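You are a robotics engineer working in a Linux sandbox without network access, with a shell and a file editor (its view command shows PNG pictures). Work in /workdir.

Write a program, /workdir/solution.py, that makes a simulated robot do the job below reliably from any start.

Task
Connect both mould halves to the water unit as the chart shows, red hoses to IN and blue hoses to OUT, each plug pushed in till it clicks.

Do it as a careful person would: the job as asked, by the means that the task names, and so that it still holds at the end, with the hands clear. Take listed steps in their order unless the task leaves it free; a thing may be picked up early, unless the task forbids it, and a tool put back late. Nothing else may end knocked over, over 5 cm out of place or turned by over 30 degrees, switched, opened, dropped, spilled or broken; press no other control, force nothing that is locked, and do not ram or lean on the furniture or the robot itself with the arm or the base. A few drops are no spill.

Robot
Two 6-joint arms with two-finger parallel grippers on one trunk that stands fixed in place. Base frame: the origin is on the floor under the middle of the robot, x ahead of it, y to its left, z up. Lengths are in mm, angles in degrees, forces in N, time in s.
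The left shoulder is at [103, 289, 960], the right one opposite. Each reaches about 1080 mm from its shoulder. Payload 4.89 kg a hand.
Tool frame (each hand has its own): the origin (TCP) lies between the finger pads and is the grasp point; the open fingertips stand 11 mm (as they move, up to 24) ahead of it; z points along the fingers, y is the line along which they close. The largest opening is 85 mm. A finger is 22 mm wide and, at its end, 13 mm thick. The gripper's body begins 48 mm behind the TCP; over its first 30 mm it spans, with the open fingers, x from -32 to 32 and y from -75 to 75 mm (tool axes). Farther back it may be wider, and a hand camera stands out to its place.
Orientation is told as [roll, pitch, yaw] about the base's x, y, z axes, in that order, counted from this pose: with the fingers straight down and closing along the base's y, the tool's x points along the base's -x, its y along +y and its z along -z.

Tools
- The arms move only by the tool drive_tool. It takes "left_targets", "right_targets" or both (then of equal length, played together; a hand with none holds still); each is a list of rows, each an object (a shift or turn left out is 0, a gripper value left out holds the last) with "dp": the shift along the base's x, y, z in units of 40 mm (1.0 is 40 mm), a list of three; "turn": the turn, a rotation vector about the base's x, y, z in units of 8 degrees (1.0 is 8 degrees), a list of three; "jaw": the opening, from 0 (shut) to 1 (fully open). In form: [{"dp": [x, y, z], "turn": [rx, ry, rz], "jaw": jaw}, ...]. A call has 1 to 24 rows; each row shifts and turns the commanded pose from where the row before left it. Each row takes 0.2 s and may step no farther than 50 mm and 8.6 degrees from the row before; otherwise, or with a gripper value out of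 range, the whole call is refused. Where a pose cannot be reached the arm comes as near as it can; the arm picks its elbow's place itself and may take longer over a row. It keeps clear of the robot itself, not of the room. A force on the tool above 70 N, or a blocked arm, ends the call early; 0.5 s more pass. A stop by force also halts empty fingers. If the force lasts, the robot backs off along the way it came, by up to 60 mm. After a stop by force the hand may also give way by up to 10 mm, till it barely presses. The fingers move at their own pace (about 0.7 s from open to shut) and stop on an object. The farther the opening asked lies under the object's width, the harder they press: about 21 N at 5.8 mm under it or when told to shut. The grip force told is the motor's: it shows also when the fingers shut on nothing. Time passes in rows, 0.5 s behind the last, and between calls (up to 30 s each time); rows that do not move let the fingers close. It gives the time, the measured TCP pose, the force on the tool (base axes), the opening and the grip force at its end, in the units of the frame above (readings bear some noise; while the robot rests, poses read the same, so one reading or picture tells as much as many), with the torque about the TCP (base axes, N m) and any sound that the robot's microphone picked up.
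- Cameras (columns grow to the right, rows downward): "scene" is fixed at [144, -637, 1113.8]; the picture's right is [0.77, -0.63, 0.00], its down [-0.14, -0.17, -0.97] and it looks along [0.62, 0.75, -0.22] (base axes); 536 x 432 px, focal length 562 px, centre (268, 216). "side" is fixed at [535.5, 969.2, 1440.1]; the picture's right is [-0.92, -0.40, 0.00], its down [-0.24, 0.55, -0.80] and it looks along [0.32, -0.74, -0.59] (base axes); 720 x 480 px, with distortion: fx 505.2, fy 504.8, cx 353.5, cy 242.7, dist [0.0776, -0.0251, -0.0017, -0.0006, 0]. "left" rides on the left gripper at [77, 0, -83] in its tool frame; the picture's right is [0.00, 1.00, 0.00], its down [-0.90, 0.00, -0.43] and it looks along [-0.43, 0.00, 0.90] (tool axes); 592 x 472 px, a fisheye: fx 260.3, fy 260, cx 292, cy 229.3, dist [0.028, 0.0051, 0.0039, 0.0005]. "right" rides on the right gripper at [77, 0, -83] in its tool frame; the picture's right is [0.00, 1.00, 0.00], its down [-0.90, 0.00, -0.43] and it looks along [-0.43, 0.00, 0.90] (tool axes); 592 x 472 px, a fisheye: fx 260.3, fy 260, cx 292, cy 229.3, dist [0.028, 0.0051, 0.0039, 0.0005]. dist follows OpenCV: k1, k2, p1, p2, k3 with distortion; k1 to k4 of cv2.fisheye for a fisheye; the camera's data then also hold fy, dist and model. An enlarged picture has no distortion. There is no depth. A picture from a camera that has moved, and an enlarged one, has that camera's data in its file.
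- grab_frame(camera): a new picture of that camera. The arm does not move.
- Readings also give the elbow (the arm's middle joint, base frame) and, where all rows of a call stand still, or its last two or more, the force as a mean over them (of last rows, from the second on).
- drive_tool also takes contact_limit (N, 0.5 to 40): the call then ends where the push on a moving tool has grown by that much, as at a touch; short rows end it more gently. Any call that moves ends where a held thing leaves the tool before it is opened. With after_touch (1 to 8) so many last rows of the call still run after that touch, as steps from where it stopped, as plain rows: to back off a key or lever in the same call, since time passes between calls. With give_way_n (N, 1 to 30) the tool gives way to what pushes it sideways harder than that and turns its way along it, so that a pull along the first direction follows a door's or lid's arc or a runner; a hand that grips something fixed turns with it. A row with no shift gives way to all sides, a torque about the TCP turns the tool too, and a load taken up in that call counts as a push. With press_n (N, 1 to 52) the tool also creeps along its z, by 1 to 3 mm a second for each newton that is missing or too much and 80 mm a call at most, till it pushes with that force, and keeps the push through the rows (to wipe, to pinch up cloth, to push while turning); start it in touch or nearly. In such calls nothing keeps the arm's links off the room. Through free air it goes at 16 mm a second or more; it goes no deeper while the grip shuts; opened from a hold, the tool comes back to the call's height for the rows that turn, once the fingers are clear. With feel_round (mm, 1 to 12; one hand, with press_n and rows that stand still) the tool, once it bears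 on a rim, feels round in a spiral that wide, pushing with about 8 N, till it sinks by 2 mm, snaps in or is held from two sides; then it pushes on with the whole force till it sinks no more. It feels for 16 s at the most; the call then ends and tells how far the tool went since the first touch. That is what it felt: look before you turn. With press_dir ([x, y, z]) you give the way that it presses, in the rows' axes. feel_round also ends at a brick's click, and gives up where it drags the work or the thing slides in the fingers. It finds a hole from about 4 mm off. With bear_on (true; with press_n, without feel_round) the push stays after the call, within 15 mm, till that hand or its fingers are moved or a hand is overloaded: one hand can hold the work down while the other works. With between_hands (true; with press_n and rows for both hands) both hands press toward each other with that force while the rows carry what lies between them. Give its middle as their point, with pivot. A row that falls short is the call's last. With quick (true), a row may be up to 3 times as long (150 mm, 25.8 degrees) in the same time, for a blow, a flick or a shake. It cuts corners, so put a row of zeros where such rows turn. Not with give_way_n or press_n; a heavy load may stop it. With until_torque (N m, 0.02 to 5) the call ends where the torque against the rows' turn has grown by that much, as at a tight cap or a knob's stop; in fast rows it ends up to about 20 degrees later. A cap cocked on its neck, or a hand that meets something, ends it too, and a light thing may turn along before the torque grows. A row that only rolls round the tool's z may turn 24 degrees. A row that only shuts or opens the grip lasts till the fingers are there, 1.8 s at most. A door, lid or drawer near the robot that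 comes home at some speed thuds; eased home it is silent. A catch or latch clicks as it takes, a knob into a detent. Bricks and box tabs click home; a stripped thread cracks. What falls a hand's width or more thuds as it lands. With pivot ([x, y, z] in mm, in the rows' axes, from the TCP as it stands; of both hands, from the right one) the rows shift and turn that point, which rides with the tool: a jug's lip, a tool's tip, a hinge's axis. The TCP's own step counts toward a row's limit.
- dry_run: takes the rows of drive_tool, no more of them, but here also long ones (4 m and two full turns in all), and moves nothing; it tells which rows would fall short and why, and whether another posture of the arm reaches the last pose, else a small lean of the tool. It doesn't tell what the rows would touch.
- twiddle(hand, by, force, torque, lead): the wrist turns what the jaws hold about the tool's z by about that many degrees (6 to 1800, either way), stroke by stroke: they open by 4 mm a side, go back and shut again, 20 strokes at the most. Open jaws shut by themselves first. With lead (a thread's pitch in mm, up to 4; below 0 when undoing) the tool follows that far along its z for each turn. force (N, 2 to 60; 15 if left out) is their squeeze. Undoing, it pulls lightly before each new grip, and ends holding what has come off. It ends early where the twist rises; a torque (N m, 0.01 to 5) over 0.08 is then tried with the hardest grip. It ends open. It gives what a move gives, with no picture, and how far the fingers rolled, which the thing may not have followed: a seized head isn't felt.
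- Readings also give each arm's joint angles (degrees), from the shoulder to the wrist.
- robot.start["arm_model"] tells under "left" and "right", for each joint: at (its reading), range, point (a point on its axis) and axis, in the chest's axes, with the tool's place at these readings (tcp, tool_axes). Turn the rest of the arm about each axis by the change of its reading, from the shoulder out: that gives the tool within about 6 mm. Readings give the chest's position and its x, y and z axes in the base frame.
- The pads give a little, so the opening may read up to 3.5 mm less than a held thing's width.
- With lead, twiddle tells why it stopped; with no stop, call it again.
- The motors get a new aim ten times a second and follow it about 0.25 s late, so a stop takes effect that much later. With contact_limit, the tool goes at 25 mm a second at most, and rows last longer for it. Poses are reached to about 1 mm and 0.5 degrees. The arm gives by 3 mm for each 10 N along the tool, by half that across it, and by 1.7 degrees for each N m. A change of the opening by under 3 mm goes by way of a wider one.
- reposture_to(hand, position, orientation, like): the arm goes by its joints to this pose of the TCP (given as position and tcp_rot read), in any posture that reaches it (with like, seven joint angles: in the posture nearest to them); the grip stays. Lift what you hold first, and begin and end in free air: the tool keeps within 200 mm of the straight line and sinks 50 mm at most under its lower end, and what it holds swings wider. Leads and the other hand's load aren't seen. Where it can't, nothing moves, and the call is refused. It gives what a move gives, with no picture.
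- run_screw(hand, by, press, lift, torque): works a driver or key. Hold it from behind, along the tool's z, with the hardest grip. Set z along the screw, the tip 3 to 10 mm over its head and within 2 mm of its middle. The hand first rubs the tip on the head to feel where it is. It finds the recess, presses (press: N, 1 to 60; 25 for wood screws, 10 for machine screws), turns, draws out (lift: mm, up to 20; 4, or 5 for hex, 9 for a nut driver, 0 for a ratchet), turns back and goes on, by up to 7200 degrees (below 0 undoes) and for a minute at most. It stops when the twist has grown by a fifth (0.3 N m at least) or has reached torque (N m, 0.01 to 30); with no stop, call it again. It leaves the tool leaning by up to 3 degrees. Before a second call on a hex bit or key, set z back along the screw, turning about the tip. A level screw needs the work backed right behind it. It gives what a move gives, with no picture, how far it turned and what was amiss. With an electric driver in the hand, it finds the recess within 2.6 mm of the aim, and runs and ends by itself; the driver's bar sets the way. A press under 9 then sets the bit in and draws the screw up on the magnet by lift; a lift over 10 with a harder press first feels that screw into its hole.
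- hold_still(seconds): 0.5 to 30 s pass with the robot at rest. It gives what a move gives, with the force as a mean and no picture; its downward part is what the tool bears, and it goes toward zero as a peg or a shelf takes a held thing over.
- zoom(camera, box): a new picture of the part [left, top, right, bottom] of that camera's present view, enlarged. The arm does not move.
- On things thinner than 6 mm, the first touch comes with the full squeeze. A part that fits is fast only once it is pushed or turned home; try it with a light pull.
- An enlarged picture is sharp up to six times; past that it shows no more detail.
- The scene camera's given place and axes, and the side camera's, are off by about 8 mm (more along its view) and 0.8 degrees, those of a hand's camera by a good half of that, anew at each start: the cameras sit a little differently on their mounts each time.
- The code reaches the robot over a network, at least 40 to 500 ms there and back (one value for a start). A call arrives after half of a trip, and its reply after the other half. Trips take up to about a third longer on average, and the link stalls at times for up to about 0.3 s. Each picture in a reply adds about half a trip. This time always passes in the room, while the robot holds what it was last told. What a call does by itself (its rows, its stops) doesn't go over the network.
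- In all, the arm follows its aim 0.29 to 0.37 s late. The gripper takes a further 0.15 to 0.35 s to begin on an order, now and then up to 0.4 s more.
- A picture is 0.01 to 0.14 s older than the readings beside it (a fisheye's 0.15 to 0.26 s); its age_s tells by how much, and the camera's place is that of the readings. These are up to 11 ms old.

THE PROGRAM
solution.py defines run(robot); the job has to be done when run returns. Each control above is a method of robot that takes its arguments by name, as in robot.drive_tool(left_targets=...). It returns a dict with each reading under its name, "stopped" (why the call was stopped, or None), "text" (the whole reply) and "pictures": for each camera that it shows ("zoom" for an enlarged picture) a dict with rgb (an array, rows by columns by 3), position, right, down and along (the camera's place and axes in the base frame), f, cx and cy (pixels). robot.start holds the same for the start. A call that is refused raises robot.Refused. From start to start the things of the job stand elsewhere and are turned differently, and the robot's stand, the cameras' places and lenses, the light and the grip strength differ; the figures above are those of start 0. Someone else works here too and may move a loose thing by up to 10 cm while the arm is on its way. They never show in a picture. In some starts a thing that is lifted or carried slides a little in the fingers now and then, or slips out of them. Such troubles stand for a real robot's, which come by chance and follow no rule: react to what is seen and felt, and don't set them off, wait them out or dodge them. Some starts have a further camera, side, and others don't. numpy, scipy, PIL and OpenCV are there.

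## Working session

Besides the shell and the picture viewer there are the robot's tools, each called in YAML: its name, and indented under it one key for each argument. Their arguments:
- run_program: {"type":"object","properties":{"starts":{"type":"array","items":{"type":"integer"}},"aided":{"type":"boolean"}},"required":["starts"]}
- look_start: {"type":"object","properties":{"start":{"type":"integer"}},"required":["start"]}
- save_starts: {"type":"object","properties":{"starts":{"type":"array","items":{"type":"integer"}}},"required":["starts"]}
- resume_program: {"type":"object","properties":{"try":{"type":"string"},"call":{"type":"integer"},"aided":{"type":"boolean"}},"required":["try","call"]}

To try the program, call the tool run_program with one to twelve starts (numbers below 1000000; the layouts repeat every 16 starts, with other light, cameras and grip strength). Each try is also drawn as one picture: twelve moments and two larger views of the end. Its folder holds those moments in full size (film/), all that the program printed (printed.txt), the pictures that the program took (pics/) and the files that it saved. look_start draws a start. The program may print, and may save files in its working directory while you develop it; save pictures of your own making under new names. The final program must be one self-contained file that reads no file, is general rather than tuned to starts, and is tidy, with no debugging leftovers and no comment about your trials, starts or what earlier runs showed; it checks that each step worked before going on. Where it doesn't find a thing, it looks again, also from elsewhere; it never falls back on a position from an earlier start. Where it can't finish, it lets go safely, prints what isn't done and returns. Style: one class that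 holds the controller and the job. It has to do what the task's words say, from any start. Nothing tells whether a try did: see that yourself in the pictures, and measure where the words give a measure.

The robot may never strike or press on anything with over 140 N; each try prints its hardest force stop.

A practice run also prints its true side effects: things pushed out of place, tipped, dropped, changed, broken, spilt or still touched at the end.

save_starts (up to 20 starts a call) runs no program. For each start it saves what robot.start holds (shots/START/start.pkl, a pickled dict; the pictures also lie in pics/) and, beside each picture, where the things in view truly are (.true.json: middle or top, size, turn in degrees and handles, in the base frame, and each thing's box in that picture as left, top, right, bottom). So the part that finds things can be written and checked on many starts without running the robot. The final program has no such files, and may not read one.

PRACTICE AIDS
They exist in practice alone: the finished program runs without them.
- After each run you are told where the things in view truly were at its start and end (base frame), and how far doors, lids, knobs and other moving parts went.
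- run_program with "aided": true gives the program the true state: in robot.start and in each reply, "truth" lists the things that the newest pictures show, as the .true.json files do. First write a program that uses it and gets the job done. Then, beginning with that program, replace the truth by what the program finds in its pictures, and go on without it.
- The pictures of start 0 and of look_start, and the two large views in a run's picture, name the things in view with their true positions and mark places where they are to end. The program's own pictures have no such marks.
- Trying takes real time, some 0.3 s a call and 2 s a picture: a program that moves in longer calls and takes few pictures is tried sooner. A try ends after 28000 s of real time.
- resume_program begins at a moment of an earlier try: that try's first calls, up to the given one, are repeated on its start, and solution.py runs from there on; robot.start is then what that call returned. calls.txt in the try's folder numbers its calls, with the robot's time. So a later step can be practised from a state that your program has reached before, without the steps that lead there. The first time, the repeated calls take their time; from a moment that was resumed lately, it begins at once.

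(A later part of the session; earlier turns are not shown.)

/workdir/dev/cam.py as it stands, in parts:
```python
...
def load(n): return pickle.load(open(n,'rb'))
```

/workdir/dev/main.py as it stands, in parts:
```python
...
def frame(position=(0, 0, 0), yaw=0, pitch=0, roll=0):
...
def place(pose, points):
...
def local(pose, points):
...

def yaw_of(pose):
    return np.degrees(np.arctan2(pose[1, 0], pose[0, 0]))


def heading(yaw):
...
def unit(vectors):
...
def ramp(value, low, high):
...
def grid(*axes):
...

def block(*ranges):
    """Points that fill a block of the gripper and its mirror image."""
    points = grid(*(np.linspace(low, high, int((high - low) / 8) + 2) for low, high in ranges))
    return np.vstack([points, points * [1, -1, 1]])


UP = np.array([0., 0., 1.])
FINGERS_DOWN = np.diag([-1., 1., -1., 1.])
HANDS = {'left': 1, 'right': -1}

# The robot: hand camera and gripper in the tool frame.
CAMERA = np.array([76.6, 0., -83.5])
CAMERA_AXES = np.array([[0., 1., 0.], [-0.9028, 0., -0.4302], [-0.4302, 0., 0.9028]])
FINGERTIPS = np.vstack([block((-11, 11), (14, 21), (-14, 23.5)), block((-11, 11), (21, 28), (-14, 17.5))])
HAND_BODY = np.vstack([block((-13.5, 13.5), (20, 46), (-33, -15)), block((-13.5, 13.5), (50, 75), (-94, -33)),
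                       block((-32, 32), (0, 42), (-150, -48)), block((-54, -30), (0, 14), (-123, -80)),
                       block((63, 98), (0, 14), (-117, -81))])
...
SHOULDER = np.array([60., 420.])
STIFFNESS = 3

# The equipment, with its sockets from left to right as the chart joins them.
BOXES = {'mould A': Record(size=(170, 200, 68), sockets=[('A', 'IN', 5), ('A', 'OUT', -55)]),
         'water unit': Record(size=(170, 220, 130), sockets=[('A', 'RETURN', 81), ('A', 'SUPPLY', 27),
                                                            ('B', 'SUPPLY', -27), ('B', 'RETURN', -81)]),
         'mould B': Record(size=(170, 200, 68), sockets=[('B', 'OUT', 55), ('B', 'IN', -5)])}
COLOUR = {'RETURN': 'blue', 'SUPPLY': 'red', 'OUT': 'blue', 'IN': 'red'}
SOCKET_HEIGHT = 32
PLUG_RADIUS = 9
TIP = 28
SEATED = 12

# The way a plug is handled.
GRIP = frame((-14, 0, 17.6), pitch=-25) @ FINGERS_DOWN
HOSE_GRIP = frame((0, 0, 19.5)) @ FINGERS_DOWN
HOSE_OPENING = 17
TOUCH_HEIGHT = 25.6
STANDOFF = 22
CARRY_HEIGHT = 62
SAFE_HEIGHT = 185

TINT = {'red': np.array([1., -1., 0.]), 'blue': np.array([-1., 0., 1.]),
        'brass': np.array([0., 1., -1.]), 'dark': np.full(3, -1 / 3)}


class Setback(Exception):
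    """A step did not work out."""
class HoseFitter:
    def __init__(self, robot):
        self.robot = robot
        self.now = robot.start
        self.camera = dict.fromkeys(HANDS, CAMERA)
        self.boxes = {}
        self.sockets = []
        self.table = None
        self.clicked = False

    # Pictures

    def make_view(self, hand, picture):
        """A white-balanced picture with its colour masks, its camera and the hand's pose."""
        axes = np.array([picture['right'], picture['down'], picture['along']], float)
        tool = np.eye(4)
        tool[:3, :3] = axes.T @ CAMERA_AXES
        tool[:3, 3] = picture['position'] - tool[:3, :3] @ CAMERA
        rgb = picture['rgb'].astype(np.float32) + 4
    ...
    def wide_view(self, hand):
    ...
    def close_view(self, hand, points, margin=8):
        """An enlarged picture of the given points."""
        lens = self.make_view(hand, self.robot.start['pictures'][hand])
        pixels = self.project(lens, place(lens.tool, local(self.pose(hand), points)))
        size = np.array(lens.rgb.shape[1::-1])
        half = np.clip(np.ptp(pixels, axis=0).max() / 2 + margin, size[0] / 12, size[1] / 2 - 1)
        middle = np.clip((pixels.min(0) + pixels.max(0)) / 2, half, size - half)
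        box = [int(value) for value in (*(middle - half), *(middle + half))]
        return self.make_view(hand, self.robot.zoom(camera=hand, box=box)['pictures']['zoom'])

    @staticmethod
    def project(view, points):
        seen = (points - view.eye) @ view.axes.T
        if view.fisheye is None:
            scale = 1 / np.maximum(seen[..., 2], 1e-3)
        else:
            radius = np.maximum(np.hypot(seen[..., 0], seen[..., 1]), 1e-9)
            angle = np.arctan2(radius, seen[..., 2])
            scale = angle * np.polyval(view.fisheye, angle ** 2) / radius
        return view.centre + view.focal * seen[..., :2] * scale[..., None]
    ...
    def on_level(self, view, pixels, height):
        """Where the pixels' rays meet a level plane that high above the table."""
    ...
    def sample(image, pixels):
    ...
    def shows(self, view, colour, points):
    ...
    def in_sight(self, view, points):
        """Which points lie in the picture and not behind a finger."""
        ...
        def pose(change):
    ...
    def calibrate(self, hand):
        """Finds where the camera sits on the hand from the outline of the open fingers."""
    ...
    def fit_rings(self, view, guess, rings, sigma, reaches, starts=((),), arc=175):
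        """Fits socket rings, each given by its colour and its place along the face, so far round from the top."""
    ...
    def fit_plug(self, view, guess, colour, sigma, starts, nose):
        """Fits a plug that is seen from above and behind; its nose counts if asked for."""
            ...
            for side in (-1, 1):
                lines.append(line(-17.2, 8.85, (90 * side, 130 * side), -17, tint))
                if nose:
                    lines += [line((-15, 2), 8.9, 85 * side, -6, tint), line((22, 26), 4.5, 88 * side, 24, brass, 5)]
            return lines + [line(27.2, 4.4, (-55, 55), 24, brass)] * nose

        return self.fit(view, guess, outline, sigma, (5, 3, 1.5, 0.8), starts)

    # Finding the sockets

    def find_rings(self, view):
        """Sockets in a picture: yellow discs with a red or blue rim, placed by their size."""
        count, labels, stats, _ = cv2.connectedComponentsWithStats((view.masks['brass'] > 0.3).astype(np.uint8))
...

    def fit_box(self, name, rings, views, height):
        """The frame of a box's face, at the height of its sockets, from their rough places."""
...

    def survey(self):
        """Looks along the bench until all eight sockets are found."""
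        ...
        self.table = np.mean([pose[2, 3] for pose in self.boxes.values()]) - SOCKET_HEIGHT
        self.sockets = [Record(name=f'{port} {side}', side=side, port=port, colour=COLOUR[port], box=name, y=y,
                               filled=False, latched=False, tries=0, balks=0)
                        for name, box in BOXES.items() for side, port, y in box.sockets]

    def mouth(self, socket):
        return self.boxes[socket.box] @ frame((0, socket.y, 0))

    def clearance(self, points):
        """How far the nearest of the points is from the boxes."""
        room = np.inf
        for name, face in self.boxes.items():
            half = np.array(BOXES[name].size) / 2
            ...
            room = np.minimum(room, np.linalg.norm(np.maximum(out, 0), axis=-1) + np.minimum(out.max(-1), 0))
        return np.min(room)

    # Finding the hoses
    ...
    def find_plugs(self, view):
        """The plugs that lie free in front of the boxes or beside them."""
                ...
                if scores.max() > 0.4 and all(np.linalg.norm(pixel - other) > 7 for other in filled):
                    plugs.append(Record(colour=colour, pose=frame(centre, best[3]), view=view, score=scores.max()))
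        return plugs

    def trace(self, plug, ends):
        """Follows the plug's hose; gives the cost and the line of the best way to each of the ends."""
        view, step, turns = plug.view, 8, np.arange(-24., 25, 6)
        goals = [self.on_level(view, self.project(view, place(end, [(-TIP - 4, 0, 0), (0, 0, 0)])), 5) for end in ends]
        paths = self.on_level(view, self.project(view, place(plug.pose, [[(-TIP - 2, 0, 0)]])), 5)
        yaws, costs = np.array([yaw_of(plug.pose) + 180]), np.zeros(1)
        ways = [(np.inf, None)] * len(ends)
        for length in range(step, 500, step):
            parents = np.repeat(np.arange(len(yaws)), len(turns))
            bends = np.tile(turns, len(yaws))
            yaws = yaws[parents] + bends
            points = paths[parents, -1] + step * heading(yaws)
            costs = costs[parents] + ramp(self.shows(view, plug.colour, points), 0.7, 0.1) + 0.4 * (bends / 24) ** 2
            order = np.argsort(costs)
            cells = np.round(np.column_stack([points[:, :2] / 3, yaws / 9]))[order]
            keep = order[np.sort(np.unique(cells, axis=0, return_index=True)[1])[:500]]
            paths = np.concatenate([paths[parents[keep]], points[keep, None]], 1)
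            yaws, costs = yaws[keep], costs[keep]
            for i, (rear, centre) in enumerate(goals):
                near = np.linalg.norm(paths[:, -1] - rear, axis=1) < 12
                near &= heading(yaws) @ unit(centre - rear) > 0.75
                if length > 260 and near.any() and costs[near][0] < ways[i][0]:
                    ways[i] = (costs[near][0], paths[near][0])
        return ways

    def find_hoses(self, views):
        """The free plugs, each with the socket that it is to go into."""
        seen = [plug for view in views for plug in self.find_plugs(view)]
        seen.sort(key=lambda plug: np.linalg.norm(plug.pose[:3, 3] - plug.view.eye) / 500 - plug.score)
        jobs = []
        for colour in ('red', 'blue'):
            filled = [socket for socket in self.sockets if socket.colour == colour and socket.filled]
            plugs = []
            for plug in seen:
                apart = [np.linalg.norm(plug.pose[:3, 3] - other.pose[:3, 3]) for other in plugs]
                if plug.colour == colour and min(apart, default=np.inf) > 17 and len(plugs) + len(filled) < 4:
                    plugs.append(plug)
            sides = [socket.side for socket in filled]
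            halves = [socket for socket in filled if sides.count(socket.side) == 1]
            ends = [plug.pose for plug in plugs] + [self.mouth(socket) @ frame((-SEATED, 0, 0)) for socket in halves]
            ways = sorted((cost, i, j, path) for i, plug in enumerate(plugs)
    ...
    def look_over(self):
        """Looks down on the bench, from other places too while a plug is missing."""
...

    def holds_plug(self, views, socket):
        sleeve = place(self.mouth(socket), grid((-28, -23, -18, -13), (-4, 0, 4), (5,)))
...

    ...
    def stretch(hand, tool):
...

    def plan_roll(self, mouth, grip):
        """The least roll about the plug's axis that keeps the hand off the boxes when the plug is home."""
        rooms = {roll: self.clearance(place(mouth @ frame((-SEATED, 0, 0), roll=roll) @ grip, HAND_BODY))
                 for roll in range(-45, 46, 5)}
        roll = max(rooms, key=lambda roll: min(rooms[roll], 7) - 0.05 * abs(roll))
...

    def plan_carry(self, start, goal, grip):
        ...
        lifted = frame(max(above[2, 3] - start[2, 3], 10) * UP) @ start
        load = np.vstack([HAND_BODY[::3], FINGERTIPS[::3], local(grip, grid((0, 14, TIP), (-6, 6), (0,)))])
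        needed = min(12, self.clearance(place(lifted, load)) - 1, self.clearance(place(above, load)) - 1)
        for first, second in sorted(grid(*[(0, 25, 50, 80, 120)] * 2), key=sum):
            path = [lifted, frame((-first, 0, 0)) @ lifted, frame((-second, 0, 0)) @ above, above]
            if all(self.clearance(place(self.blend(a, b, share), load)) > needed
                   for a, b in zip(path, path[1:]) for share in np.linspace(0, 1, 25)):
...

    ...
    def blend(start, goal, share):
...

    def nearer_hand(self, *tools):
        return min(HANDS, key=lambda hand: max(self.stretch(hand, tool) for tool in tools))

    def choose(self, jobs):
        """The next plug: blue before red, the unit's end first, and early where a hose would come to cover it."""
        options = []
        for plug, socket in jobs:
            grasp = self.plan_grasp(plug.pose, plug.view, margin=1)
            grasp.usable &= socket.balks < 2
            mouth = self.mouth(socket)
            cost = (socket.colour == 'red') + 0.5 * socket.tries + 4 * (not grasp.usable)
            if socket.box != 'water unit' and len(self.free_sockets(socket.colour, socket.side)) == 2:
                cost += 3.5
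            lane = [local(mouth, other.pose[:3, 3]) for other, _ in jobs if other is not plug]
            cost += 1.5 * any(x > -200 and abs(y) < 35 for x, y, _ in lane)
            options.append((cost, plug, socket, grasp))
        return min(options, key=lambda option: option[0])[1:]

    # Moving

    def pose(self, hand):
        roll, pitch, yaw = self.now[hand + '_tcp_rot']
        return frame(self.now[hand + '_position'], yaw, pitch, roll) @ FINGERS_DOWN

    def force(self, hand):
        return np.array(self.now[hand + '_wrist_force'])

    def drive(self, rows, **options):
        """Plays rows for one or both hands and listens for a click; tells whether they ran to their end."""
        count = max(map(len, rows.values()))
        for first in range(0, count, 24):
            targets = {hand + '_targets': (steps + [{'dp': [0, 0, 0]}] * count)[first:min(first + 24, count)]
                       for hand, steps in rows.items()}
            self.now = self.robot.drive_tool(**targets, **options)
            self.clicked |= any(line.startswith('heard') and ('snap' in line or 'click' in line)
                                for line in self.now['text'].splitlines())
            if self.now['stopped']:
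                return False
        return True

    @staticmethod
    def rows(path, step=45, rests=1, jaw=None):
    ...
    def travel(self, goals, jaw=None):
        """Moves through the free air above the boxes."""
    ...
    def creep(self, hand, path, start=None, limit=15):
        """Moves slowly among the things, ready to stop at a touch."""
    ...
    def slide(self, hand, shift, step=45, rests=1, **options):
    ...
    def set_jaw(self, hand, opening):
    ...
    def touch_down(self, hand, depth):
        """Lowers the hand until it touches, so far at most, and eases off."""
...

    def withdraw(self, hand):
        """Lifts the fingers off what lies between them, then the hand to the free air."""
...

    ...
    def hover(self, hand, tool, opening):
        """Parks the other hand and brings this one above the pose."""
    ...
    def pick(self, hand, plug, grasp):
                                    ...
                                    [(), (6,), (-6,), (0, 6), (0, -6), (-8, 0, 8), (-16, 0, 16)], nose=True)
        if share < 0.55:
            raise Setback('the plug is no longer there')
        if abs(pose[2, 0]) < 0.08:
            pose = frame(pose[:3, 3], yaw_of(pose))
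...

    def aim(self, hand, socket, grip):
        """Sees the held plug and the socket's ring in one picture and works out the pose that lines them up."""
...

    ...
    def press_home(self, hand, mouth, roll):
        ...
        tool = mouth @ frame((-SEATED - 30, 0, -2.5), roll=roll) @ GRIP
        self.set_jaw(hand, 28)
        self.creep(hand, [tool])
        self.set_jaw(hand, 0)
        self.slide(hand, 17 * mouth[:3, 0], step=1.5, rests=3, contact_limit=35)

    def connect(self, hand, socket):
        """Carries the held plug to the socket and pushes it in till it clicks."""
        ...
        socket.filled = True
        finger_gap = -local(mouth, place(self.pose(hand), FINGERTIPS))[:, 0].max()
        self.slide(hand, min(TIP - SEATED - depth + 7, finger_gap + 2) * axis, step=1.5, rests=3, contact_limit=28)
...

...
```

```bash
cd /workdir; cat > dev/x3.py <<'E'

def run(robot):
    j = HoseFitter(robot); j.survey()
    h = 'right'
    def st(tag): print(tag, j.now[h + '_position'], j.now[h + '_wrist_force'], j.now[h + '_grip_width'], j.now[h + '_grasp_force'], (j.now['stopped'] or '')[27:70])
    for w in (6.5, 5.5, 4.5, 3):
        jobs = j.look_over()
        plug = [p for p, s in jobs if s.name == 'SUPPLY B'][0]
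        path = plug.path; i = 14
        a = path[i - 2] - path[i + 2]
        hold = frame(path[i], np.degrees(np.arctan2(a[1], a[0])))
        j.hover(h, hold @ HOSE_GRIP, HOSE_OPENING)
        view = j.close_view(h, place(hold, grid((-30, 30), (-30, 30), (0,))))
        places = [hold @ frame((0, y, 0), turn) for y, turn in grid(np.arange(-9, 9.1, 0.5), np.arange(-20, 21, 4))]
        cores = np.array([place(pose, grid(np.arange(-14, 15, 4), (-3, 0, 3), (0,))) for pose in places])
        tool = places[j.shows(view, plug.colour, cores).mean(1).argmax()] @ HOSE_GRIP
        j.creep(h, [frame(35 * UP) @ tool, frame(6 * UP) @ tool], view.tool, limit=8)
        j.touch_down(h, 10); st('down %s' % w)
        j.set_jaw(h, w); st(' shut')
        j.slide(h, 22 * UP, contact_limit=15); st(' up')
        j.slide(h, np.array([-15., 40 if w in (6.5, 4.5) else -40, 0]), contact_limit=15); st(' moved')
        j.touch_down(h, 22); st(' down')
        j.set_jaw(h, 17); j.withdraw(h)
        print([np.round(p.pose[:2, 3]).tolist() for p, s in jobs if s.name in ('SUPPLY B', 'IN B')])
E
cat dev/main.py dev/x3.py > solution.py
```

```text
(no output)
```

run_program:
  starts: [0,6]
  aided: true

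```text
start 0: the program ran to its end; ended at 156 s after 65 calls; force stops 0; side effects: none; picture: runs/015_start0/film.png
truly, at the start (base frame, mm): red hose middle [629.0, 321.0, 745.0]; red hose plug middle [699.0, 127.0, 749.0], turned -138.0 degrees; red hose plug middle [673.0, 522.0, 749.0], turned -34.0 degrees; blue hose middle [771.0, 367.0, 745.0]; blue hose plug middle [811.0, 194.0, 749.0], turned -145.0 degrees; blue hose plug middle [831.0, 535.0, 749.0], turned -41.0 degrees; red hose middle [724.0, -90.0, 745.0]; red hose plug middle [781.0, 108.0, 749.0], turned -38.0 degrees; red hose plug middle [780.0, -288.0, 749.0], turned -142.0 degrees; blue hose middle [781.0, -81.0, 745.0]; blue hose plug middle [818.0, 94.0, 749.0], turned -34.0 degrees; blue hose plug middle [844.0, -247.0, 749.0], turned -138.0 degrees
truly, at the end (base frame, mm): red hose middle [629.0, 321.0, 745.0]; red hose plug middle [691.0, 122.0, 749.0], turned -144.0 degrees; red hose plug middle [673.0, 522.0, 749.0], turned -34.0 degrees; blue hose middle [771.0, 367.0, 745.0]; blue hose plug middle [811.0, 194.0, 749.0], turned -145.0 degrees; blue hose plug middle [831.0, 535.0, 749.0], turned -41.0 degrees; red hose middle [662.0, -87.0, 745.0]; red hose plug middle [724.0, 102.0, 749.0], turned -43.0 degrees; red hose plug middle [746.0, -263.0, 749.0], turned -124.0 degrees; blue hose middle [781.0, -81.0, 745.0]; blue hose plug middle [818.0, 94.0, 749.0], turned -34.0 degrees; blue hose plug middle [844.0, -247.0, 749.0], turned -138.0 degrees; mould half middle [968.0, -90.0, 780.0], turned -92.0 degrees; water unit middle [948.0, 140.0, 805.0], turned -90.0 degrees
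down 6.5 [710.2, -24.4, 763.6] [0.0, 0.2, 0.1] 17.2 0.1 
 shut [710.2, -24.4, 763.7] [-1.0, 0.2, 0.6] 7.2 2.8 
 up [708.1, -24.7, 787.1] [0.6, -0.3, -0.4] 7.2 2.7 
 moved [693.1, 15.5, 785.2] [1.2, -0.4, -0.1] 7.2 2.8 
 down [695.4, 15.3, 764.6] [-0.5, 0.5, -0.5] 7.2 2.9 
[[783.0, 106.0], [781.0, -289.0]]
down 5.5 [698.2, 25.4, 765.8] [0.5, 0.0, -0.7] 17.0 0.1 
 shut [698.3, 25.4, 766.0] [-0.2, -0.4, 0.1] 7.5 7.8 
 up [695.7, 25.7, 786.6] [0.5, -0.3, -0.1] 7.5 7.9 
 moved [681.5, -13.0, 787.3] [-0.3, -0.5, 0.2] 7.5 7.8 
 down [683.3, -13.7, 765.9] [-0.2, -0.6, 0.5] 7.5 7.7 
[[772.0, 139.0], [763.0, -249.0]]
down 4.5 [678.6, -20.1, 765.7] [-0.5, 0.1, -0.8] 16.9 0.0 
 shut [678.6, -20.0, 766.1] [0.4, -0.2, 1.0] 6.7 17.0 
 up [678.3, -18.1, 786.6] [1.0, -0.7, -0.1] 6.7 16.2 
 moved [661.3, 21.2, 785.2] [0.8, -0.1, 0.0] 6.7 16.4 
 down [663.8, 20.3, 766.2] [-0.6, -1.0, 3.4] 6.7 16.1 
[[751.0, 106.0], [773.0, -271.0]]
down 3 [661.8, 23.3, 763.6] [-0.2, -0.1, 1.1] 17.6 0.1 
 shut [661.0, 22.8, 766.2] [0.4, 1.5, 1.0] 7.0 17.7 
 up [662.8, 23.3, 786.1] [0.2, -0.4, -0.7] 7.0 11.8 
 moved [650.5, -14.5, 784.6] [0.0, 0.1, -0.1] 7.0 11.7 
 down [646.3, -16.9, 765.3] [0.0, 0.1, -0.6] 7.0 11.7 
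[[744.0, 140.0], [740.0, -237.0]]

start 6: the program ran to its end; ended at 151 s after 65 calls; force stops 0; side effects: none; picture: runs/015_start6/film.png
truly, at the start (base frame, mm): red hose middle [661.0, 362.0, 745.0]; red hose plug middle [708.0, 162.0, 749.0], turned -145.0 degrees; red hose plug middle [728.0, 557.0, 749.0], turned -41.0 degrees; blue hose middle [765.0, 407.0, 745.0]; blue hose plug middle [827.0, 240.0, 749.0], turned -138.0 degrees; blue hose plug middle [802.0, 581.0, 749.0], turned -34.0 degrees; red hose middle [714.0, -57.0, 745.0]; red hose plug middle [777.0, 139.0, 749.0], turned -40.0 degrees; red hose plug middle [765.0, -256.0, 749.0], turned -144.0 degrees; blue hose middle [779.0, -96.0, 745.0]; blue hose plug middle [815.0, 78.0, 749.0], turned -33.0 degrees; blue hose plug middle [844.0, -262.0, 749.0], turned -137.0 degrees
truly, at the end (base frame, mm): red hose middle [660.0, 362.0, 745.0]; red hose plug middle [695.0, 155.0, 749.0], turned -153.0 degrees; red hose plug middle [728.0, 557.0, 749.0], turned -41.0 degrees; blue hose middle [765.0, 407.0, 745.0]; blue hose plug middle [827.0, 240.0, 749.0], turned -138.0 degrees; blue hose plug middle [802.0, 581.0, 749.0], turned -34.0 degrees; red hose middle [652.0, -51.0, 745.0]; red hose plug middle [724.0, 133.0, 749.0], turned -47.0 degrees; red hose plug middle [729.0, -228.0, 749.0], turned -125.0 degrees; blue hose middle [779.0, -96.0, 745.0]; blue hose plug middle [815.0, 78.0, 749.0], turned -33.0 degrees; blue hose plug middle [844.0, -262.0, 749.0], turned -137.0 degrees; mould half middle [949.0, -53.0, 780.0], turned -96.0 degrees; water unit middle [958.0, 192.0, 805.0], turned -89.0 degrees
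down 6.5 [705.9, 21.5, 765.4] [0.4, 0.8, -0.7] 17.1 0.1 
 shut [706.0, 21.5, 765.5] [-0.1, -0.4, -0.7] 7.4 5.5 
 up [704.7, 21.5, 786.5] [-0.9, 0.1, -0.2] 7.4 5.5 
 moved [690.6, 61.9, 786.7] [-0.4, 0.4, 0.1] 7.4 5.6 
 down [690.4, 60.9, 765.3] [0.9, 0.4, -0.3] 7.4 5.7 
[[774.0, 140.0], [762.0, -254.0]]
down 5.5 [686.4, 53.6, 765.3] [0.6, -0.4, 0.3] 17.3 0.0 
 shut [686.5, 53.5, 765.4] [0.3, -0.5, -0.8] 7.2 9.0 
 up [685.5, 53.6, 787.4] [-0.8, 0.3, -0.5] 7.2 9.0 
 moved [670.4, 13.6, 787.9] [0.0, -0.1, 0.1] 7.2 8.3 
 down [671.8, 12.8, 766.6] [-0.9, -0.6, 0.6] 7.2 9.5 
[[772.0, 172.0], [747.0, -213.0]]
down 4.5 [666.1, 12.4, 763.9] [0.2, -0.1, 0.9] 16.8 0.1 d): the force on the tool changed by as muc
 shut [666.1, 12.5, 764.2] [0.4, 0.0, 1.5] 7.3 15.4 
 up [667.2, 12.9, 786.9] [-1.0, 0.5, -0.4] 7.3 16.1 
 moved [652.9, 52.7, 787.3] [-0.1, 0.5, -0.2] 6.4 14.7 
 down [652.3, 52.4, 765.3] [0.0, -0.8, 0.3] 6.7 16.8 
[[738.0, 144.0], [751.0, -238.0]]
down 3 [655.2, 58.1, 764.8] [0.1, -0.3, -0.6] 16.3 0.0 
 shut [654.9, 58.9, 764.7] [-0.2, -0.9, 2.6] 6.4 18.4 
 up [654.7, 58.2, 786.3] [-0.5, -0.2, 0.2] 7.3 20.6 
 moved [638.5, 16.7, 787.0] [0.3, 1.2, -0.4] 7.1 19.6 
 down [639.4, 18.0, 764.8] [-0.4, -0.1, 0.9] 6.5 18.5 
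[[743.0, 167.0], [725.0, -206.0]]
```

```bash
cd /workdir
cat > /tmp/edit1.py <<'E'
import re
s=open('/workdir/dev/main.py').read()
def between(a,b,new):
    global s
    i=s.index(a); j=s.index(b,i)
    s=s[:i]+new+s[j:]
def rep(a,b):
    global s
    assert s.count(a)==1,(a,s.count(a))
    s=s.replace(a,b)

between("def block(*ranges):","UP = np.array", '''def block(*ranges):
    """Points that fill a block."""
    return grid(*(np.linspace(low, high, int((high - low) / 8) + 2) for low, high in ranges))


def hand_shape(opening):
    """Points of the gripper in the tool frame."""
    half = np.vstack([FINGER + (0, opening / 2, 0), HALF_BODY])
    return np.vstack([half, half * (1, -1, 1)])


''')
between("FINGERTIPS = ","WRIST =", '''FINGER = np.vstack([block((-11, 11), (0, 6.5), (-14, 23.5)), block((-11, 11), (6.5, 13), (-14, 17.5)),
                    block((-13.5, 13.5), (6, 35), (-33, -15))])
HALF_BODY = np.vstack([block((-13.5, 13.5), (58, 76), (-96, -35)), block((-32, 32), (0, 42), (-150, -48)),
                       block((-54, -30), (0, 14), (-123, -80)), block((63, 98), (0, 14), (-117, -81))])
''')
rep("STIFFNESS = 3\n","REACH = 895\nSTIFFNESS = 3\n")
between("PLUG_RADIUS = 9","TINT = ", '''PLUG_RADIUS = 9
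TIP = 28
SEATED = 12
STEP = 8
PLUG_LINE = grid(STEP * np.arange(-3, 4), (0,), (0,))

# Ways to hold: the leans (turn, pitch, roll) that the hand may take, and the opening that it shuts to.
TURNS = (0, 9, -9, 18, -18, 27, -27, 35, -35)
TO_CONNECT = Record(radius=PLUG_RADIUS, middle=-6, leans=grid(TURNS, (-25,), (0,)), shut=0)
BY_THE_PLUG = Record(radius=PLUG_RADIUS, middle=-6, leans=grid(TURNS, (-25, 0), (0, 12, -12)), shut=0)
BY_THE_HOSE = Record(radius=3.6, middle=0, leans=grid(TURNS[:3], (0,), (0,)), shut=5)
GRIP = frame((-14, 0, 17.6), pitch=-25) @ FINGERS_DOWN
RELEASE = 28
STANDOFF = 22
CARRY_HEIGHT = 62
SAFE_HEIGHT = 185

''')
between("        self.boxes = {}\n","    # Pictures", '''        self.sockets = [Record(name=f'{port} {side}', side=side, port=port, colour=COLOUR[port], box=name, y=y,
                               filled=False, latched=False, tries=0, balked_at=None)
                        for name, box in BOXES.items() for side, port, y in box.sockets]
        self.boxes = {}
        self.survey_due = True
        self.table = None
        self.table_edge = None
        self.used_holds = []
        self.clicked = False

''')
between("    def fit_box(","    def mouth(", '''    def fit_box(self, name, found, views, height):
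        """The frame of a box's face, at the height of its sockets, from the rough places of their rings."""
        sockets, rings = zip(*[(socket, ring) for socket, ring in found if socket.box == name])
        centres = np.array([ring.centre for ring in rings])
        view = min(views, key=lambda view: np.linalg.norm(view.eye - centres.mean(0)))
        rays = unit(centres - np.array([ring.view.eye for ring in rings]))
        centres = centres + rays * (height - centres[:, 2:]) / rays[:, 2:]
        yaw, doubt = (bearing(centres[0] - centres[-1]) - 90, 10) if len(rings) > 1 else (yaw_of(self.boxes[name]), 1)
        guess = frame(centres.mean(0), yaw) @ frame((0, -np.mean([socket.y for socket in sockets]), 0))
        ray = local(guess, guess[:3, 3] + unit(rays.mean(0)))
        return self.fit_rings(view, guess, [(socket.colour, socket.y) for socket in sockets],
                              (20, 20, 20, doubt), (4, 3, 2, 1), [k * ray for k in (0, 8, -8)])

    def survey(self):
        """Looks along the bench until all free sockets are found, and places the boxes by them."""
        self.survey_due = not self.boxes
        free = [socket for socket in self.sockets if not socket.filled]
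        taken = [self.mouth(socket)[1, 3] for socket in self.sockets if socket.filled]
        rings, views = [], []
        for x, y in ((710, 140), (720, 280), (720, 0), (680, 200), (740, 80), (660, 420), (660, -140)):
            self.travel({hand: frame((x, y + 160 * side, 905), pitch=-35) @ FINGERS_DOWN
                         for hand, side in HANDS.items()}, jaw=85)
            for hand in HANDS:
                if self.camera[hand] is CAMERA and not self.calibrate(hand):
                    continue
                views.append(self.close_view(hand, place(self.pose(hand), [(-45, -190, 190), (-45, 190, 190)])))
                for ring in self.find_rings(views[-1]):
                    if all(abs(ring.centre[1] - other) > 25 for other in taken + [known.centre[1] for known in rings]):
                        rings.append(ring)
            rings.sort(key=lambda ring: -ring.centre[1])
            calibrated = all(camera is not CAMERA for camera in self.camera.values())
            if calibrated and [ring.colour for ring in rings] == [socket.colour for socket in free]:
                height = self.table + SOCKET_HEIGHT if self.boxes else np.median([ring.centre[2] for ring in rings])
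                fits = {name: self.fit_box(name, zip(free, rings), views, height)
                        for name in {socket.box for socket in free}}
                if min(share for _, share in fits.values()) > 0.6:
                    self.boxes.update({name: pose for name, (pose, _) in fits.items()})
                    self.table = np.mean([pose[2, 3] for pose in self.boxes.values()]) - SOCKET_HEIGHT
                    self.survey_due = False
                    return
            if len(rings) >= len(free):
                rings, views = [], []
        raise Setback('the sockets were not found')

''')
rep('''def yaw_of(pose):
    return np.degrees(np.arctan2(pose[1, 0], pose[0, 0]))
''','''def bearing(vectors):
    return np.degrees(np.arctan2(vectors[..., 1], vectors[..., 0]))


def yaw_of(pose):
    return bearing(pose[:3, 0])
''')
rep('''        """How far the nearest of the points is from the boxes."""''','''        """How far each of the points is from the boxes."""''')
rep("        return np.min(room)\n","        return room\n")
rep("view=view, score=scores.max()))","view=view, score=scores.max(),\n                                        side=None))")

between("    def trace(","    def holds_plug(", '''    def trace(self, plug, ends):
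        """Follows a plug's hose. Gives the cost and path of the best way to each end, and the path as far as it shows."""
        view, turns = plug.view, np.arange(-24., 25, 6)
        goals = [self.on_level(view, self.project(view, place(end.pose, [(-TIP - 4, 0, 0), (0, 0, 0)])), 5) for end in ends]
        paths = self.on_level(view, self.project(view, place(plug.pose, [[(-TIP - 2, 0, 0)]])), 5)
        yaws, costs = np.array([yaw_of(plug.pose) + 180]), np.zeros(1)
        ways, open_ways = [(np.inf, None)] * len(ends), []
        for length in range(STEP, 500, STEP):
            parents = np.repeat(np.arange(len(yaws)), len(turns))
            bends = np.tile(turns, len(yaws))
            yaws = yaws[parents] + bends
            points = paths[parents, -1] + STEP * heading(yaws)
            costs = costs[parents] + ramp(self.shows(view, plug.colour, points), 0.7, 0.1) + 0.4 * (bends / 24) ** 2
            order = np.argsort(costs)
            cells = np.round(np.column_stack([points[:, :2] / 3, yaws / 9]))[order]
            keep = order[np.sort(np.unique(cells, axis=0, return_index=True)[1])[:500]]
            paths = np.concatenate([paths[parents[keep]], points[keep, None]], 1)
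            yaws, costs = yaws[keep], costs[keep]
            open_ways.append((25 * costs[0] - min(length, 380), paths[0]))
            for i, (rear, centre) in enumerate(goals):
                near = np.linalg.norm(paths[:, -1] - rear, axis=1) < 12
                near &= heading(yaws) @ unit(centre - rear) > 0.75
                if length > 260 and near.any() and costs[near][0] < ways[i][0]:
                    ways[i] = (costs[near][0], paths[near][0])
        return ways, min(open_ways, key=lambda way: way[0])[1]

    def pair_up(self, ends):
        """Joins plugs of one colour into hoses; where only one plug shows, the other is put at the hose's end."""
        traces = [self.trace(end, ends) for end in ends]
        ways = sorted((cost, i, j, path) for i, (ways, _) in enumerate(traces)
                      for j, (cost, path) in enumerate(ways) if i != j and cost < 12)
        single, joined = set(range(len(ends))), []
        for _, i, j, path in ways:
            if {i, j} <= single:
                single -= {i, j}
                joined.append((ends[i], path, ends[j]))
        for i in single:
            path = traces[i][1]
            if len(path) * STEP > 120:
                pose = frame(path[-1], bearing(path[-1] - path[-4])) @ frame((TIP, 0, 0))
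                joined.append((ends[i], path, Record(pose=pose, view=ends[i].view, score=0, side=None)))
        return [Record(plugs=[first, last], colour=first.colour, view=first.view,
                       line=np.vstack([place(first.pose, PLUG_LINE[::-1]), path, place(last.pose, PLUG_LINE)]))
                for first, path, last in joined]

    def find_hoses(self, views):
        """The hoses with a free plug. Each starts with the plug that is next, and names the socket for it."""
        seen = [plug for view in views for plug in self.find_plugs(view)]
        seen.sort(key=lambda plug: np.linalg.norm(plug.pose[:3, 3] - plug.view.eye) / 500 - plug.score)
        hoses = []
        for colour in ('red', 'blue'):
            filled = [socket for socket in self.sockets if socket.colour == colour and socket.filled]
            sides = [socket.side for socket in filled]
            ends = []
            for plug in seen:
                apart = [np.linalg.norm(plug.pose[:3, 3] - other.pose[:3, 3]) for other in ends]
                if plug.colour == colour and min(apart, default=np.inf) > 17 and len(ends) + len(filled) < 4:
                    ends.append(plug)
            ends += [Record(colour=colour, pose=self.mouth(socket) @ frame((-SEATED, 0, 0)), score=0, side=socket.side,
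                            view=views['AB'.index(socket.side)]) for socket in filled if sides.count(socket.side) == 1]
            found = sorted(self.pair_up(ends), key=lambda hose: -hose.line[:, 1].mean())
            loose = [hose for hose in found if not any(plug.side for plug in hose.plugs)]
            for side, outward in (('A', 1), ('B', -1)):
                if side in sides:
                    options = [hose for hose in found if {plug.side for plug in hose.plugs} == {side, None}]
                else:
                    options = loose[::outward]
                    if len(loose) == 1 and not sides:
                        middle = loose[0].line[:, 1].mean() - self.boxes['water unit'][1, 3]
                        options = loose if outward * middle > 0 else []
                hoses += [self.assign(hose, side, outward) for hose in options[:1]]
        return hoses

    def assign(self, hose, side, outward):
        """Gives a hose its next socket, the water unit's first, and turns it to start with the plug for that."""
        first, last = hose.plugs
        if first.side or not last.side and outward * (first.pose[1, 3] - last.pose[1, 3]) > 0:
            hose.plugs, hose.line = hose.plugs[::-1], hose.line[::-1]
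        free = [socket for socket in self.sockets if (socket.colour, socket.side, socket.filled) == (hose.colour, side, False)]
        hose.socket = max(free, key=lambda socket: socket.box == 'water unit')
        hose.loose = len(free) == 2
        hose.plugs = hose.plugs[:len(free)]
        return hose

    def find_table_edge(self, views):
        """The x of the bench's front edge, where the colour changes all along it."""
        xs = self.boxes['water unit'][0, 3] - np.arange(130., 400, 2)
        change = 0
        for view in views:
            points = grid(xs, view.eye[1] + np.arange(-200, 201, 10), (self.table,))
            colours = np.log(self.sample(view.rgb, self.project(view, points)) + 0.05)
            colours[~self.in_sight(view, points)] = np.nan
            steps = np.nan_to_num(np.diff(colours.reshape(len(xs), -1, 3), axis=0))
            change += np.linalg.norm(np.median(steps, 1), axis=1)
        return xs[np.argmax(change > 0.5 * change.max())]

    def look_over(self):
        """Looks down on the bench, from other places too while a plug is missing."""
        centre = self.boxes['water unit'][:2, 3]
        looks = []
        for x, y, z, tilt in ((-95, 220, 260, 2), (-50, 300, 300, 0), (-150, 170, 300, 5)):
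            self.travel({hand: frame((*(centre + (x, y * side)), self.table + z), pitch=-tilt) @ FINGERS_DOWN
                         for hand, side in HANDS.items()}, jaw=85)
            views = [self.wide_view(hand) for hand in HANDS]
            self.table_edge = self.table_edge or self.find_table_edge(views)
            for socket in self.sockets:
                if socket.filled and not self.holds_plug(views, socket):
                    socket.filled = socket.latched = False
            hoses = self.find_hoses(views)
            seen = sum(plug.score > 0 for hose in hoses for plug in hose.plugs)
            looks.append((seen + len(hoses), hoses))
            if seen == sum(not socket.filled for socket in self.sockets):
                break
        return max(looks, key=lambda look: look[0])[1]

''')

between("    @staticmethod\n    def finger_room","    def plan_roll(", '''    def nearer_hand(self, *tools):
        return min(HANDS, key=lambda hand: max(self.stretch(hand, tool) for tool in tools))

    def hand_room(self, tool, opening):
        return self.clearance(place(tool, hand_shape(opening))).min()

    def clutter(self, view, colour, line, radius):
        """The places (x, y) of all hoses and plugs but the one of that colour that lies along the line."""
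        own = cKDTree(self.on_level(view, self.project(view, line), 6))
        places = [np.zeros((1, 3))]
        for name, mask in view.masks.items():
            points = self.on_level(view, np.argwhere(mask > 0.6)[:, ::-1], 6)
            if name in (colour, 'brass'):
                slant = -unit(points - view.eye)[:, 2].clip(max=-0.4)
                points = points[own.query(points)[0] > radius / slant + 3]
            places.append(points)
        return np.vstack(places)[:, :2]

    @staticmethod
    def finger_room(clutter, spot, opening):
        """How far the clutter is from where the fingers come down and shut."""
        places = abs((clutter - spot[:2, 3]) @ spot[:2, :2]) - (12, opening / 2 + 12)
        return np.linalg.norm(np.maximum(places, 0), axis=1).min()

    def plan_grasp(self, pose, colour, way, view, margin):
        """The grasp with most room. The fingers may come down askew, as they turn the plug when they shut."""
        clutter = self.clutter(view, colour, place(pose, grid(np.arange(-36, 35, 2), (0,), (0,))), way.radius)
        grasps = []
        for turn, pitch, roll in way.leans:
            spot = pose @ frame((way.middle, 0, 0), turn)
            leaning = spot @ frame(roll=roll) @ frame(pitch=pitch) @ FINGERS_DOWN
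            for spare in (10, 5):
                opening = 2 * way.radius + spare + 0.3 * abs(turn)
                lowest = local(spot, place(leaning, hand_shape(opening)))[:, 2].min()
                tool = leaning @ frame((0, 0, (lowest + way.radius - 0.6) / -local(spot, place(leaning, UP))[2]))
                room, free = self.hand_room(tool, opening), self.finger_room(clutter, spot, opening)
                merit = min(room, 10) + 3 * min(free, 4) + 0.4 * spare - 0.08 * abs(turn) - 0.2 * abs(roll)
                merit -= 0.2 * max(abs(yaw_of(spot)) - 80, 0)
                usable = (room > 2 * margin and free > 0.5 + margin and abs(yaw_of(spot)) < 125 - 5 * margin
                          and spot[0, 3] > self.table_edge + 10 * margin
                          and min(self.stretch(hand, tool) for hand in HANDS) < REACH)
                grasps.append(Record(pose=pose, colour=colour, way=way, spot=spot, tool=tool, opening=opening,
                                     merit=merit, usable=usable))
        return max(grasps, key=lambda grasp: (grasp.usable, grasp.merit))

    def holds(self, hose):
        """The places where a hose can be gripped, each as its index on the line and a grasp."""
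        grasps = [(index, self.plan_grasp(plug.pose, hose.colour, BY_THE_PLUG, plug.view, 1))
                  for index, plug in zip((4, len(hose.line) - 5), hose.plugs) if plug.score]
        for index in range(10, len(hose.line) - (10 if hose.loose else 22), 3):
            along = hose.line[index + 2] - hose.line[index - 2]
            pose, share = self.fit_hose(hose.view, frame(hose.line[index], bearing(along * np.sign(along[0]))), hose.colour)
            if share > 0.7:
                grasps.append((index, self.plan_grasp(pose, hose.colour, BY_THE_HOSE, hose.view, 1)))
        return [(index, grasp) for index, grasp in grasps if grasp.usable]

    @staticmethod
    def dragged(line, index, moves):
        """The hose's line after each move (x, y, turn) of one point: near parts go along, far parts trail behind."""
        holds = line[index] + moves[:, None] * (1, 1, 0)
        lengths = np.linalg.norm((line - line[index])[:, :2], axis=1)[:, None]
        carried = heading(bearing(line - line[index]) + moves[:, 2:])
        trailing = heading(bearing(line - holds))
        stiff = ramp(STEP * abs(np.arange(len(line)) - index), 450, 100)[:, None]
        return holds + lengths * (stiff * carried + (1 - stiff) * trailing)

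    def rate_lines(self, hose, lines, clutter, hoses):
        """How well each of these lines of a hose leaves the free plugs to be gripped, most of all the first hose's."""
        room = self.clearance(lines)
        merits = 0.1 * room.clip(max=100).mean(1) + room.min(1).clip(max=10)
        merits -= 2 * (self.table_edge + 25 - lines[..., 0].min(1)).clip(min=0)
        for other in hoses:
            for plug, nodes in zip(other.plugs, (np.arange(7), -1 - np.arange(7))):
                weight = 1 if plug is hoses[0].plugs[0] else 0.25
                if other is hose:
                    gap = clutter.query(lines[:, nodes, :2])[0].min(1)
                    yaw = bearing(lines[:, nodes[0]] - lines[:, nodes[-1]])
                    merits += weight * (0.6 * room[:, nodes].min(1).clip(max=70) - 0.5 * (abs(yaw) - 75).clip(min=0))
                    merits -= 2 * (self.table_edge + 50 - lines[:, nodes, 0].min(1)).clip(min=0)
                else:
                    gap = np.linalg.norm((lines[:, :, None] - other.line[nodes])[..., :2], axis=-1).min((1, 2))
                merits += weight * gap.clip(max=45)
        return merits

    def plan_shift(self, hoses):
        """Which hose to grip and where to lay it so that the first hose's plug comes free: a grasp and its goal."""
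        moves = np.vstack([(0, 0, 0), grid(np.arange(-100, 101, 20), np.arange(-100, 101, 20), (-25, 0, 25))])
        options = []
        for hose in hoses:
            clutter = cKDTree(self.clutter(hose.view, hose.colour, np.vstack([hose.line, hose.line[1:] / 2 + hose.line[:-1] / 2]), 9))
            for index, grasp in self.holds(hose):
                lines = self.dragged(hose.line, index, moves)
                merits = self.rate_lines(hose, lines, clutter, hoses)
                merits += 0.5 * clutter.query(lines[:, index, :2])[0].clip(max=30)
                if not hose.loose:
                    # A plugged-in hose cannot be stretched, and springs back if it is bent much tighter.
                    spans = np.linalg.norm(lines[:, [0, index]] - hose.line[-1], axis=-1) / STEP
                    merits -= STEP * (0.8 * len(hose.line) - spans[:, 0]).clip(min=0)
                    merits -= 3 * STEP * (spans[:, 1] - 0.93 * (len(hose.line) - 1 - index)).clip(min=0)
                used = sum(np.linalg.norm(grasp.spot[:3, 3] - spot) < 15 for spot in self.used_holds)
                gains = merits - merits[0] - 0.07 * np.linalg.norm(moves, axis=1)
                options += [(gains[i] + 0.5 * grasp.merit - 10 * used, grasp, moves[i])
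                            for i in np.argsort(-gains)[:12] if gains[i] > 0]
        for _, grasp, (x, y, turn) in sorted(options, key=lambda option: -option[0]):
            centre = grasp.spot[:3, 3]
            motion = frame(centre + (x, y, 0), turn) @ frame(-centre)
            path = [self.blend(grasp.tool, motion @ grasp.tool, share) for share in np.linspace(0, 1, 8)]
            hand = self.nearer_hand(*path)
            if all(self.hand_room(tool, grasp.opening) > 1 and self.stretch(hand, tool) < REACH for tool in path):
                return hand, grasp, motion
        return None

''')
rep('''self.clearance(place(mouth @ frame((-SEATED, 0, 0), roll=roll) @ grip, HAND_BODY))
''','''self.clearance(place(mouth @ frame((-SEATED, 0, 0), roll=roll) @ grip, body)).min()
''')
rep('''        rooms = {roll:''','''        body = hand_shape(RELEASE)
        body = body[body[:, 2] < -14]
        rooms = {roll:''')
rep('''        load = np.vstack([HAND_BODY[::3], FINGERTIPS[::3], local(grip, grid((0, 14, TIP), (-6, 6), (0,)))])
        needed = min(12, self.clearance(place(lifted, load)) - 1, self.clearance(place(above, load)) - 1)
''','''        load = np.vstack([hand_shape(2 * PLUG_RADIUS)[::3], local(grip, grid((0, 14, TIP), (-6, 6), (0,)))])
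        needed = min(12, *(self.clearance(place(tool, load)).min() - 1 for tool in (lifted, above)))
''')
rep("self.blend(a, b, share), load)) > needed","self.blend(a, b, share), load)).min() > needed")
between("    def nearer_hand(self, *tools):\n        return min(HANDS, key=lambda hand: max(self.stretch(hand, tool) for tool in tools))\n\n    def choose","    # Moving","")
rep('''    # Finding the sockets
''','''    def fit_hose(self, view, guess, colour):
        """Centres a frame on the hose that runs near it; gives it and how much of the hose's colour it covers."""
        shifts = grid(np.arange(-9, 9.1, 0.5), np.arange(-20, 21, 4))
        along, across, _ = grid(np.arange(-14, 15, 4), (-2.5, 0, 2.5), (0,)).T[..., None]
        cores = along * heading(shifts[:, 1:]) + (across + shifts[:, :1, None]) * (0, 1, 0)
        shares = self.shows(view, colour, place(guess, cores)).mean(1)
        aside, turn = np.average(shifts, 0, (shares >= 0.97 * shares.max()) * 1.0)
        return guess @ frame((0, aside, 0), turn), shares.max()

    # Finding the sockets
''')
between("    def withdraw(","    def aim(", '''    def let_go(self, hand):
        """Lays down what the hand still holds, lifts the fingers off it, then the hand to the free air."""
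        if not self.boxes or self.pose(hand)[2, 3] > self.table + SAFE_HEIGHT - 10:
            return
        if self.now[hand + '_grasp_force'] > 4:
            drop = place(self.pose(hand), hand_shape(2 * PLUG_RADIUS))[:, 2].min() - self.table
            if self.now[hand + '_grip_width'] > 4 and drop > 8:
                if self.clearance(self.pose(hand)[:3, 3]) < 80:
                    self.slide(hand, (-45, 0, 0), contact_limit=15)
                self.touch_down(hand, drop)
            self.set_jaw(hand, min(self.now[hand + '_grip_width'] + 10, 85))
        tool = self.pose(hand)
        self.drive({hand: self.rows([tool, tool @ frame((8, 0, -30))], rests=0)}, contact_limit=25)
        self.slide(hand, (self.table + SAFE_HEIGHT - self.pose(hand)[2, 3]) * UP, step=25, rests=0)

    # The job

    def pick(self, hand, grasp):
        """Parks the other hand, takes a closer look from above the grasp, comes down on the table and grips."""
        other = next(name for name in HANDS if name != hand)
        self.travel({hand: frame((self.table + SAFE_HEIGHT - grasp.tool[2, 3]) * UP) @ grasp.tool,
                     other: frame((520, 480 * HANDS[other], self.table + 330)) @ FINGERS_DOWN}, jaw=grasp.opening)
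        self.creep(hand, [frame(45 * UP) @ grasp.tool])
        view = self.close_view(hand, place(grasp.pose, grid((-45, 40), (-40, 40), (0,))))
        if grasp.way is BY_THE_HOSE:
            pose, share = self.fit_hose(view, grasp.pose, grasp.colour)
        else:
            pose, share = self.fit_plug(view, grasp.pose, grasp.colour, (6, 6, 3, 8, 5),
                                        [(), (6,), (-6,), (0, 6), (0, -6), (-8, 0, 8), (-16, 0, 16)], nose=True)
        if share < 0.55:
            raise Setback('the hose is no longer where it was seen')
        if abs(pose[2, 0]) < 0.08:
            pose = frame(pose[:3, 3], yaw_of(pose))
        grasp = self.plan_grasp(pose, grasp.colour, grasp.way, view, margin=0)
        if not grasp.usable:
            raise Setback('there is no room for the fingers')
        if abs(grasp.opening - view.opening) > 1.5:
            self.set_jaw(hand, grasp.opening)
        self.creep(hand, [frame(35 * UP) @ grasp.tool, frame(6 * UP) @ grasp.tool], view.tool, limit=8)
        self.touch_down(hand, 10)
        if self.pose(hand)[2, 3] > grasp.tool[2, 3] + 5:
            raise Setback('a finger came down on something')
        if not -3 < self.set_jaw(hand, grasp.way.shut) - 2 * grasp.way.radius < 2 or self.now[hand + '_grasp_force'] < 4:
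            raise Setback('the fingers missed')

    def shift(self, hand, grasp, motion):
        """Lays a hose elsewhere."""
        self.used_holds.append(grasp.spot[:3, 3])
        self.pick(hand, grasp)
        lifted = frame(22 * UP) @ self.pose(hand)
        self.creep(hand, [lifted, motion @ lifted])
        self.touch_down(hand, 22)
        self.set_jaw(hand, 2 * grasp.way.radius + 10)

''')
rep('''            if share < 0.55:
                raise Setback('the socket is not where it was seen')''','''            if share < 0.55:
                self.survey_due = True
                raise Setback('the socket is not where it was seen')''')
rep("        self.set_jaw(hand, 28)\n        self.creep","        self.set_jaw(hand, RELEASE)\n        self.creep")
rep("place(self.pose(hand), FINGERTIPS))","place(self.pose(hand), FINGER))")
i=s.index("        self.set_jaw(hand, 28)\n\n    def put_down")
s=s[:i]+'''        self.set_jaw(hand, RELEASE)

    def attempt(self, hoses):
        """One go at the next plug: it is connected, or freed first if it is hemmed in.

        A hose that is begun is finished first. Then comes the one nearest to the boxes, as its loop covers least.
        """
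        hoses.sort(key=lambda hose: (hose.socket.tries // 6, hose.loose, -hose.line[:, 0].mean()))
        plug, socket = hoses[0].plugs[0], hoses[0].socket
        socket.tries += 1
        grasp = self.plan_grasp(plug.pose, socket.colour, TO_CONNECT, plug.view, margin=1)
        balked = socket.balked_at is not None and np.linalg.norm(plug.pose[:3, 3] - socket.balked_at) < 10
        plan = self.plan_shift(hoses) if balked or not (plug.score and grasp.usable) else None
        if plan:
            socket.balked_at = None
            self.shift(*plan)
        elif plug.score:
            hand = self.nearer_hand(grasp.tool, self.mouth(socket) @ frame((-SEATED, 0, 0)) @ GRIP)
            socket.balked_at = plug.pose[:3, 3]
            self.pick(hand, grasp)
            socket.balked_at = None
            self.connect(hand, socket)

    def run(self):
        for _ in range(40):
            try:
                if self.survey_due:
                    self.survey()
                hoses = self.look_over()
                if not hoses:
                    break
                self.attempt(hoses)
            except (Setback, self.robot.Refused) as setback:
                print('Trying again, as', setback)
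            for hand in HANDS:
                self.let_go(hand)
        missing = [socket.name for socket in self.sockets if not socket.latched]
        print('Not connected: ' + ', '.join(missing) if missing else 'All eight plugs are clicked in.')


def run(robot):
    HoseFitter(robot).run()
'''
open('/workdir/dev/main.py','w').write(s)
E
python3 /tmp/edit1.py && python3 -m pyflakes dev/main.py; grep -n "FINGERTIPS\|HAND_BODY\|HOSE_GRIP\|TOUCH_HEIGHT\|free_sockets\|round_plug" dev/main.py; wc -l dev/main.py
cat > dev/ld.py <<'E'
from main import *
from cam import load
class Fake:
    def __init__(s,st): s.start=st
def get(f):
    x=load(f); j=HoseFitter(Fake(x['read'])); j.camera[x['hand']]=x['camera']; j.boxes=x['boxes']; j.table=x['table']
    for k in j.sockets: k.filled=k.name in x['filled']
    j.table_edge=600
    return j,j.make_view(x['hand'],x['pic']),x
def pair(d,n):
    j,a,x=get('../runs/%s/v%03d.pkl'%(d,n-1)); j,b,y=get('../runs/%s/v%03d.pkl'%(d,n))
    return j,[a,b],(x['truth'] or [])+(y['truth'] or [])
E
```

```text
960 dev/main.py
python3.13: No module named pyflakes
```

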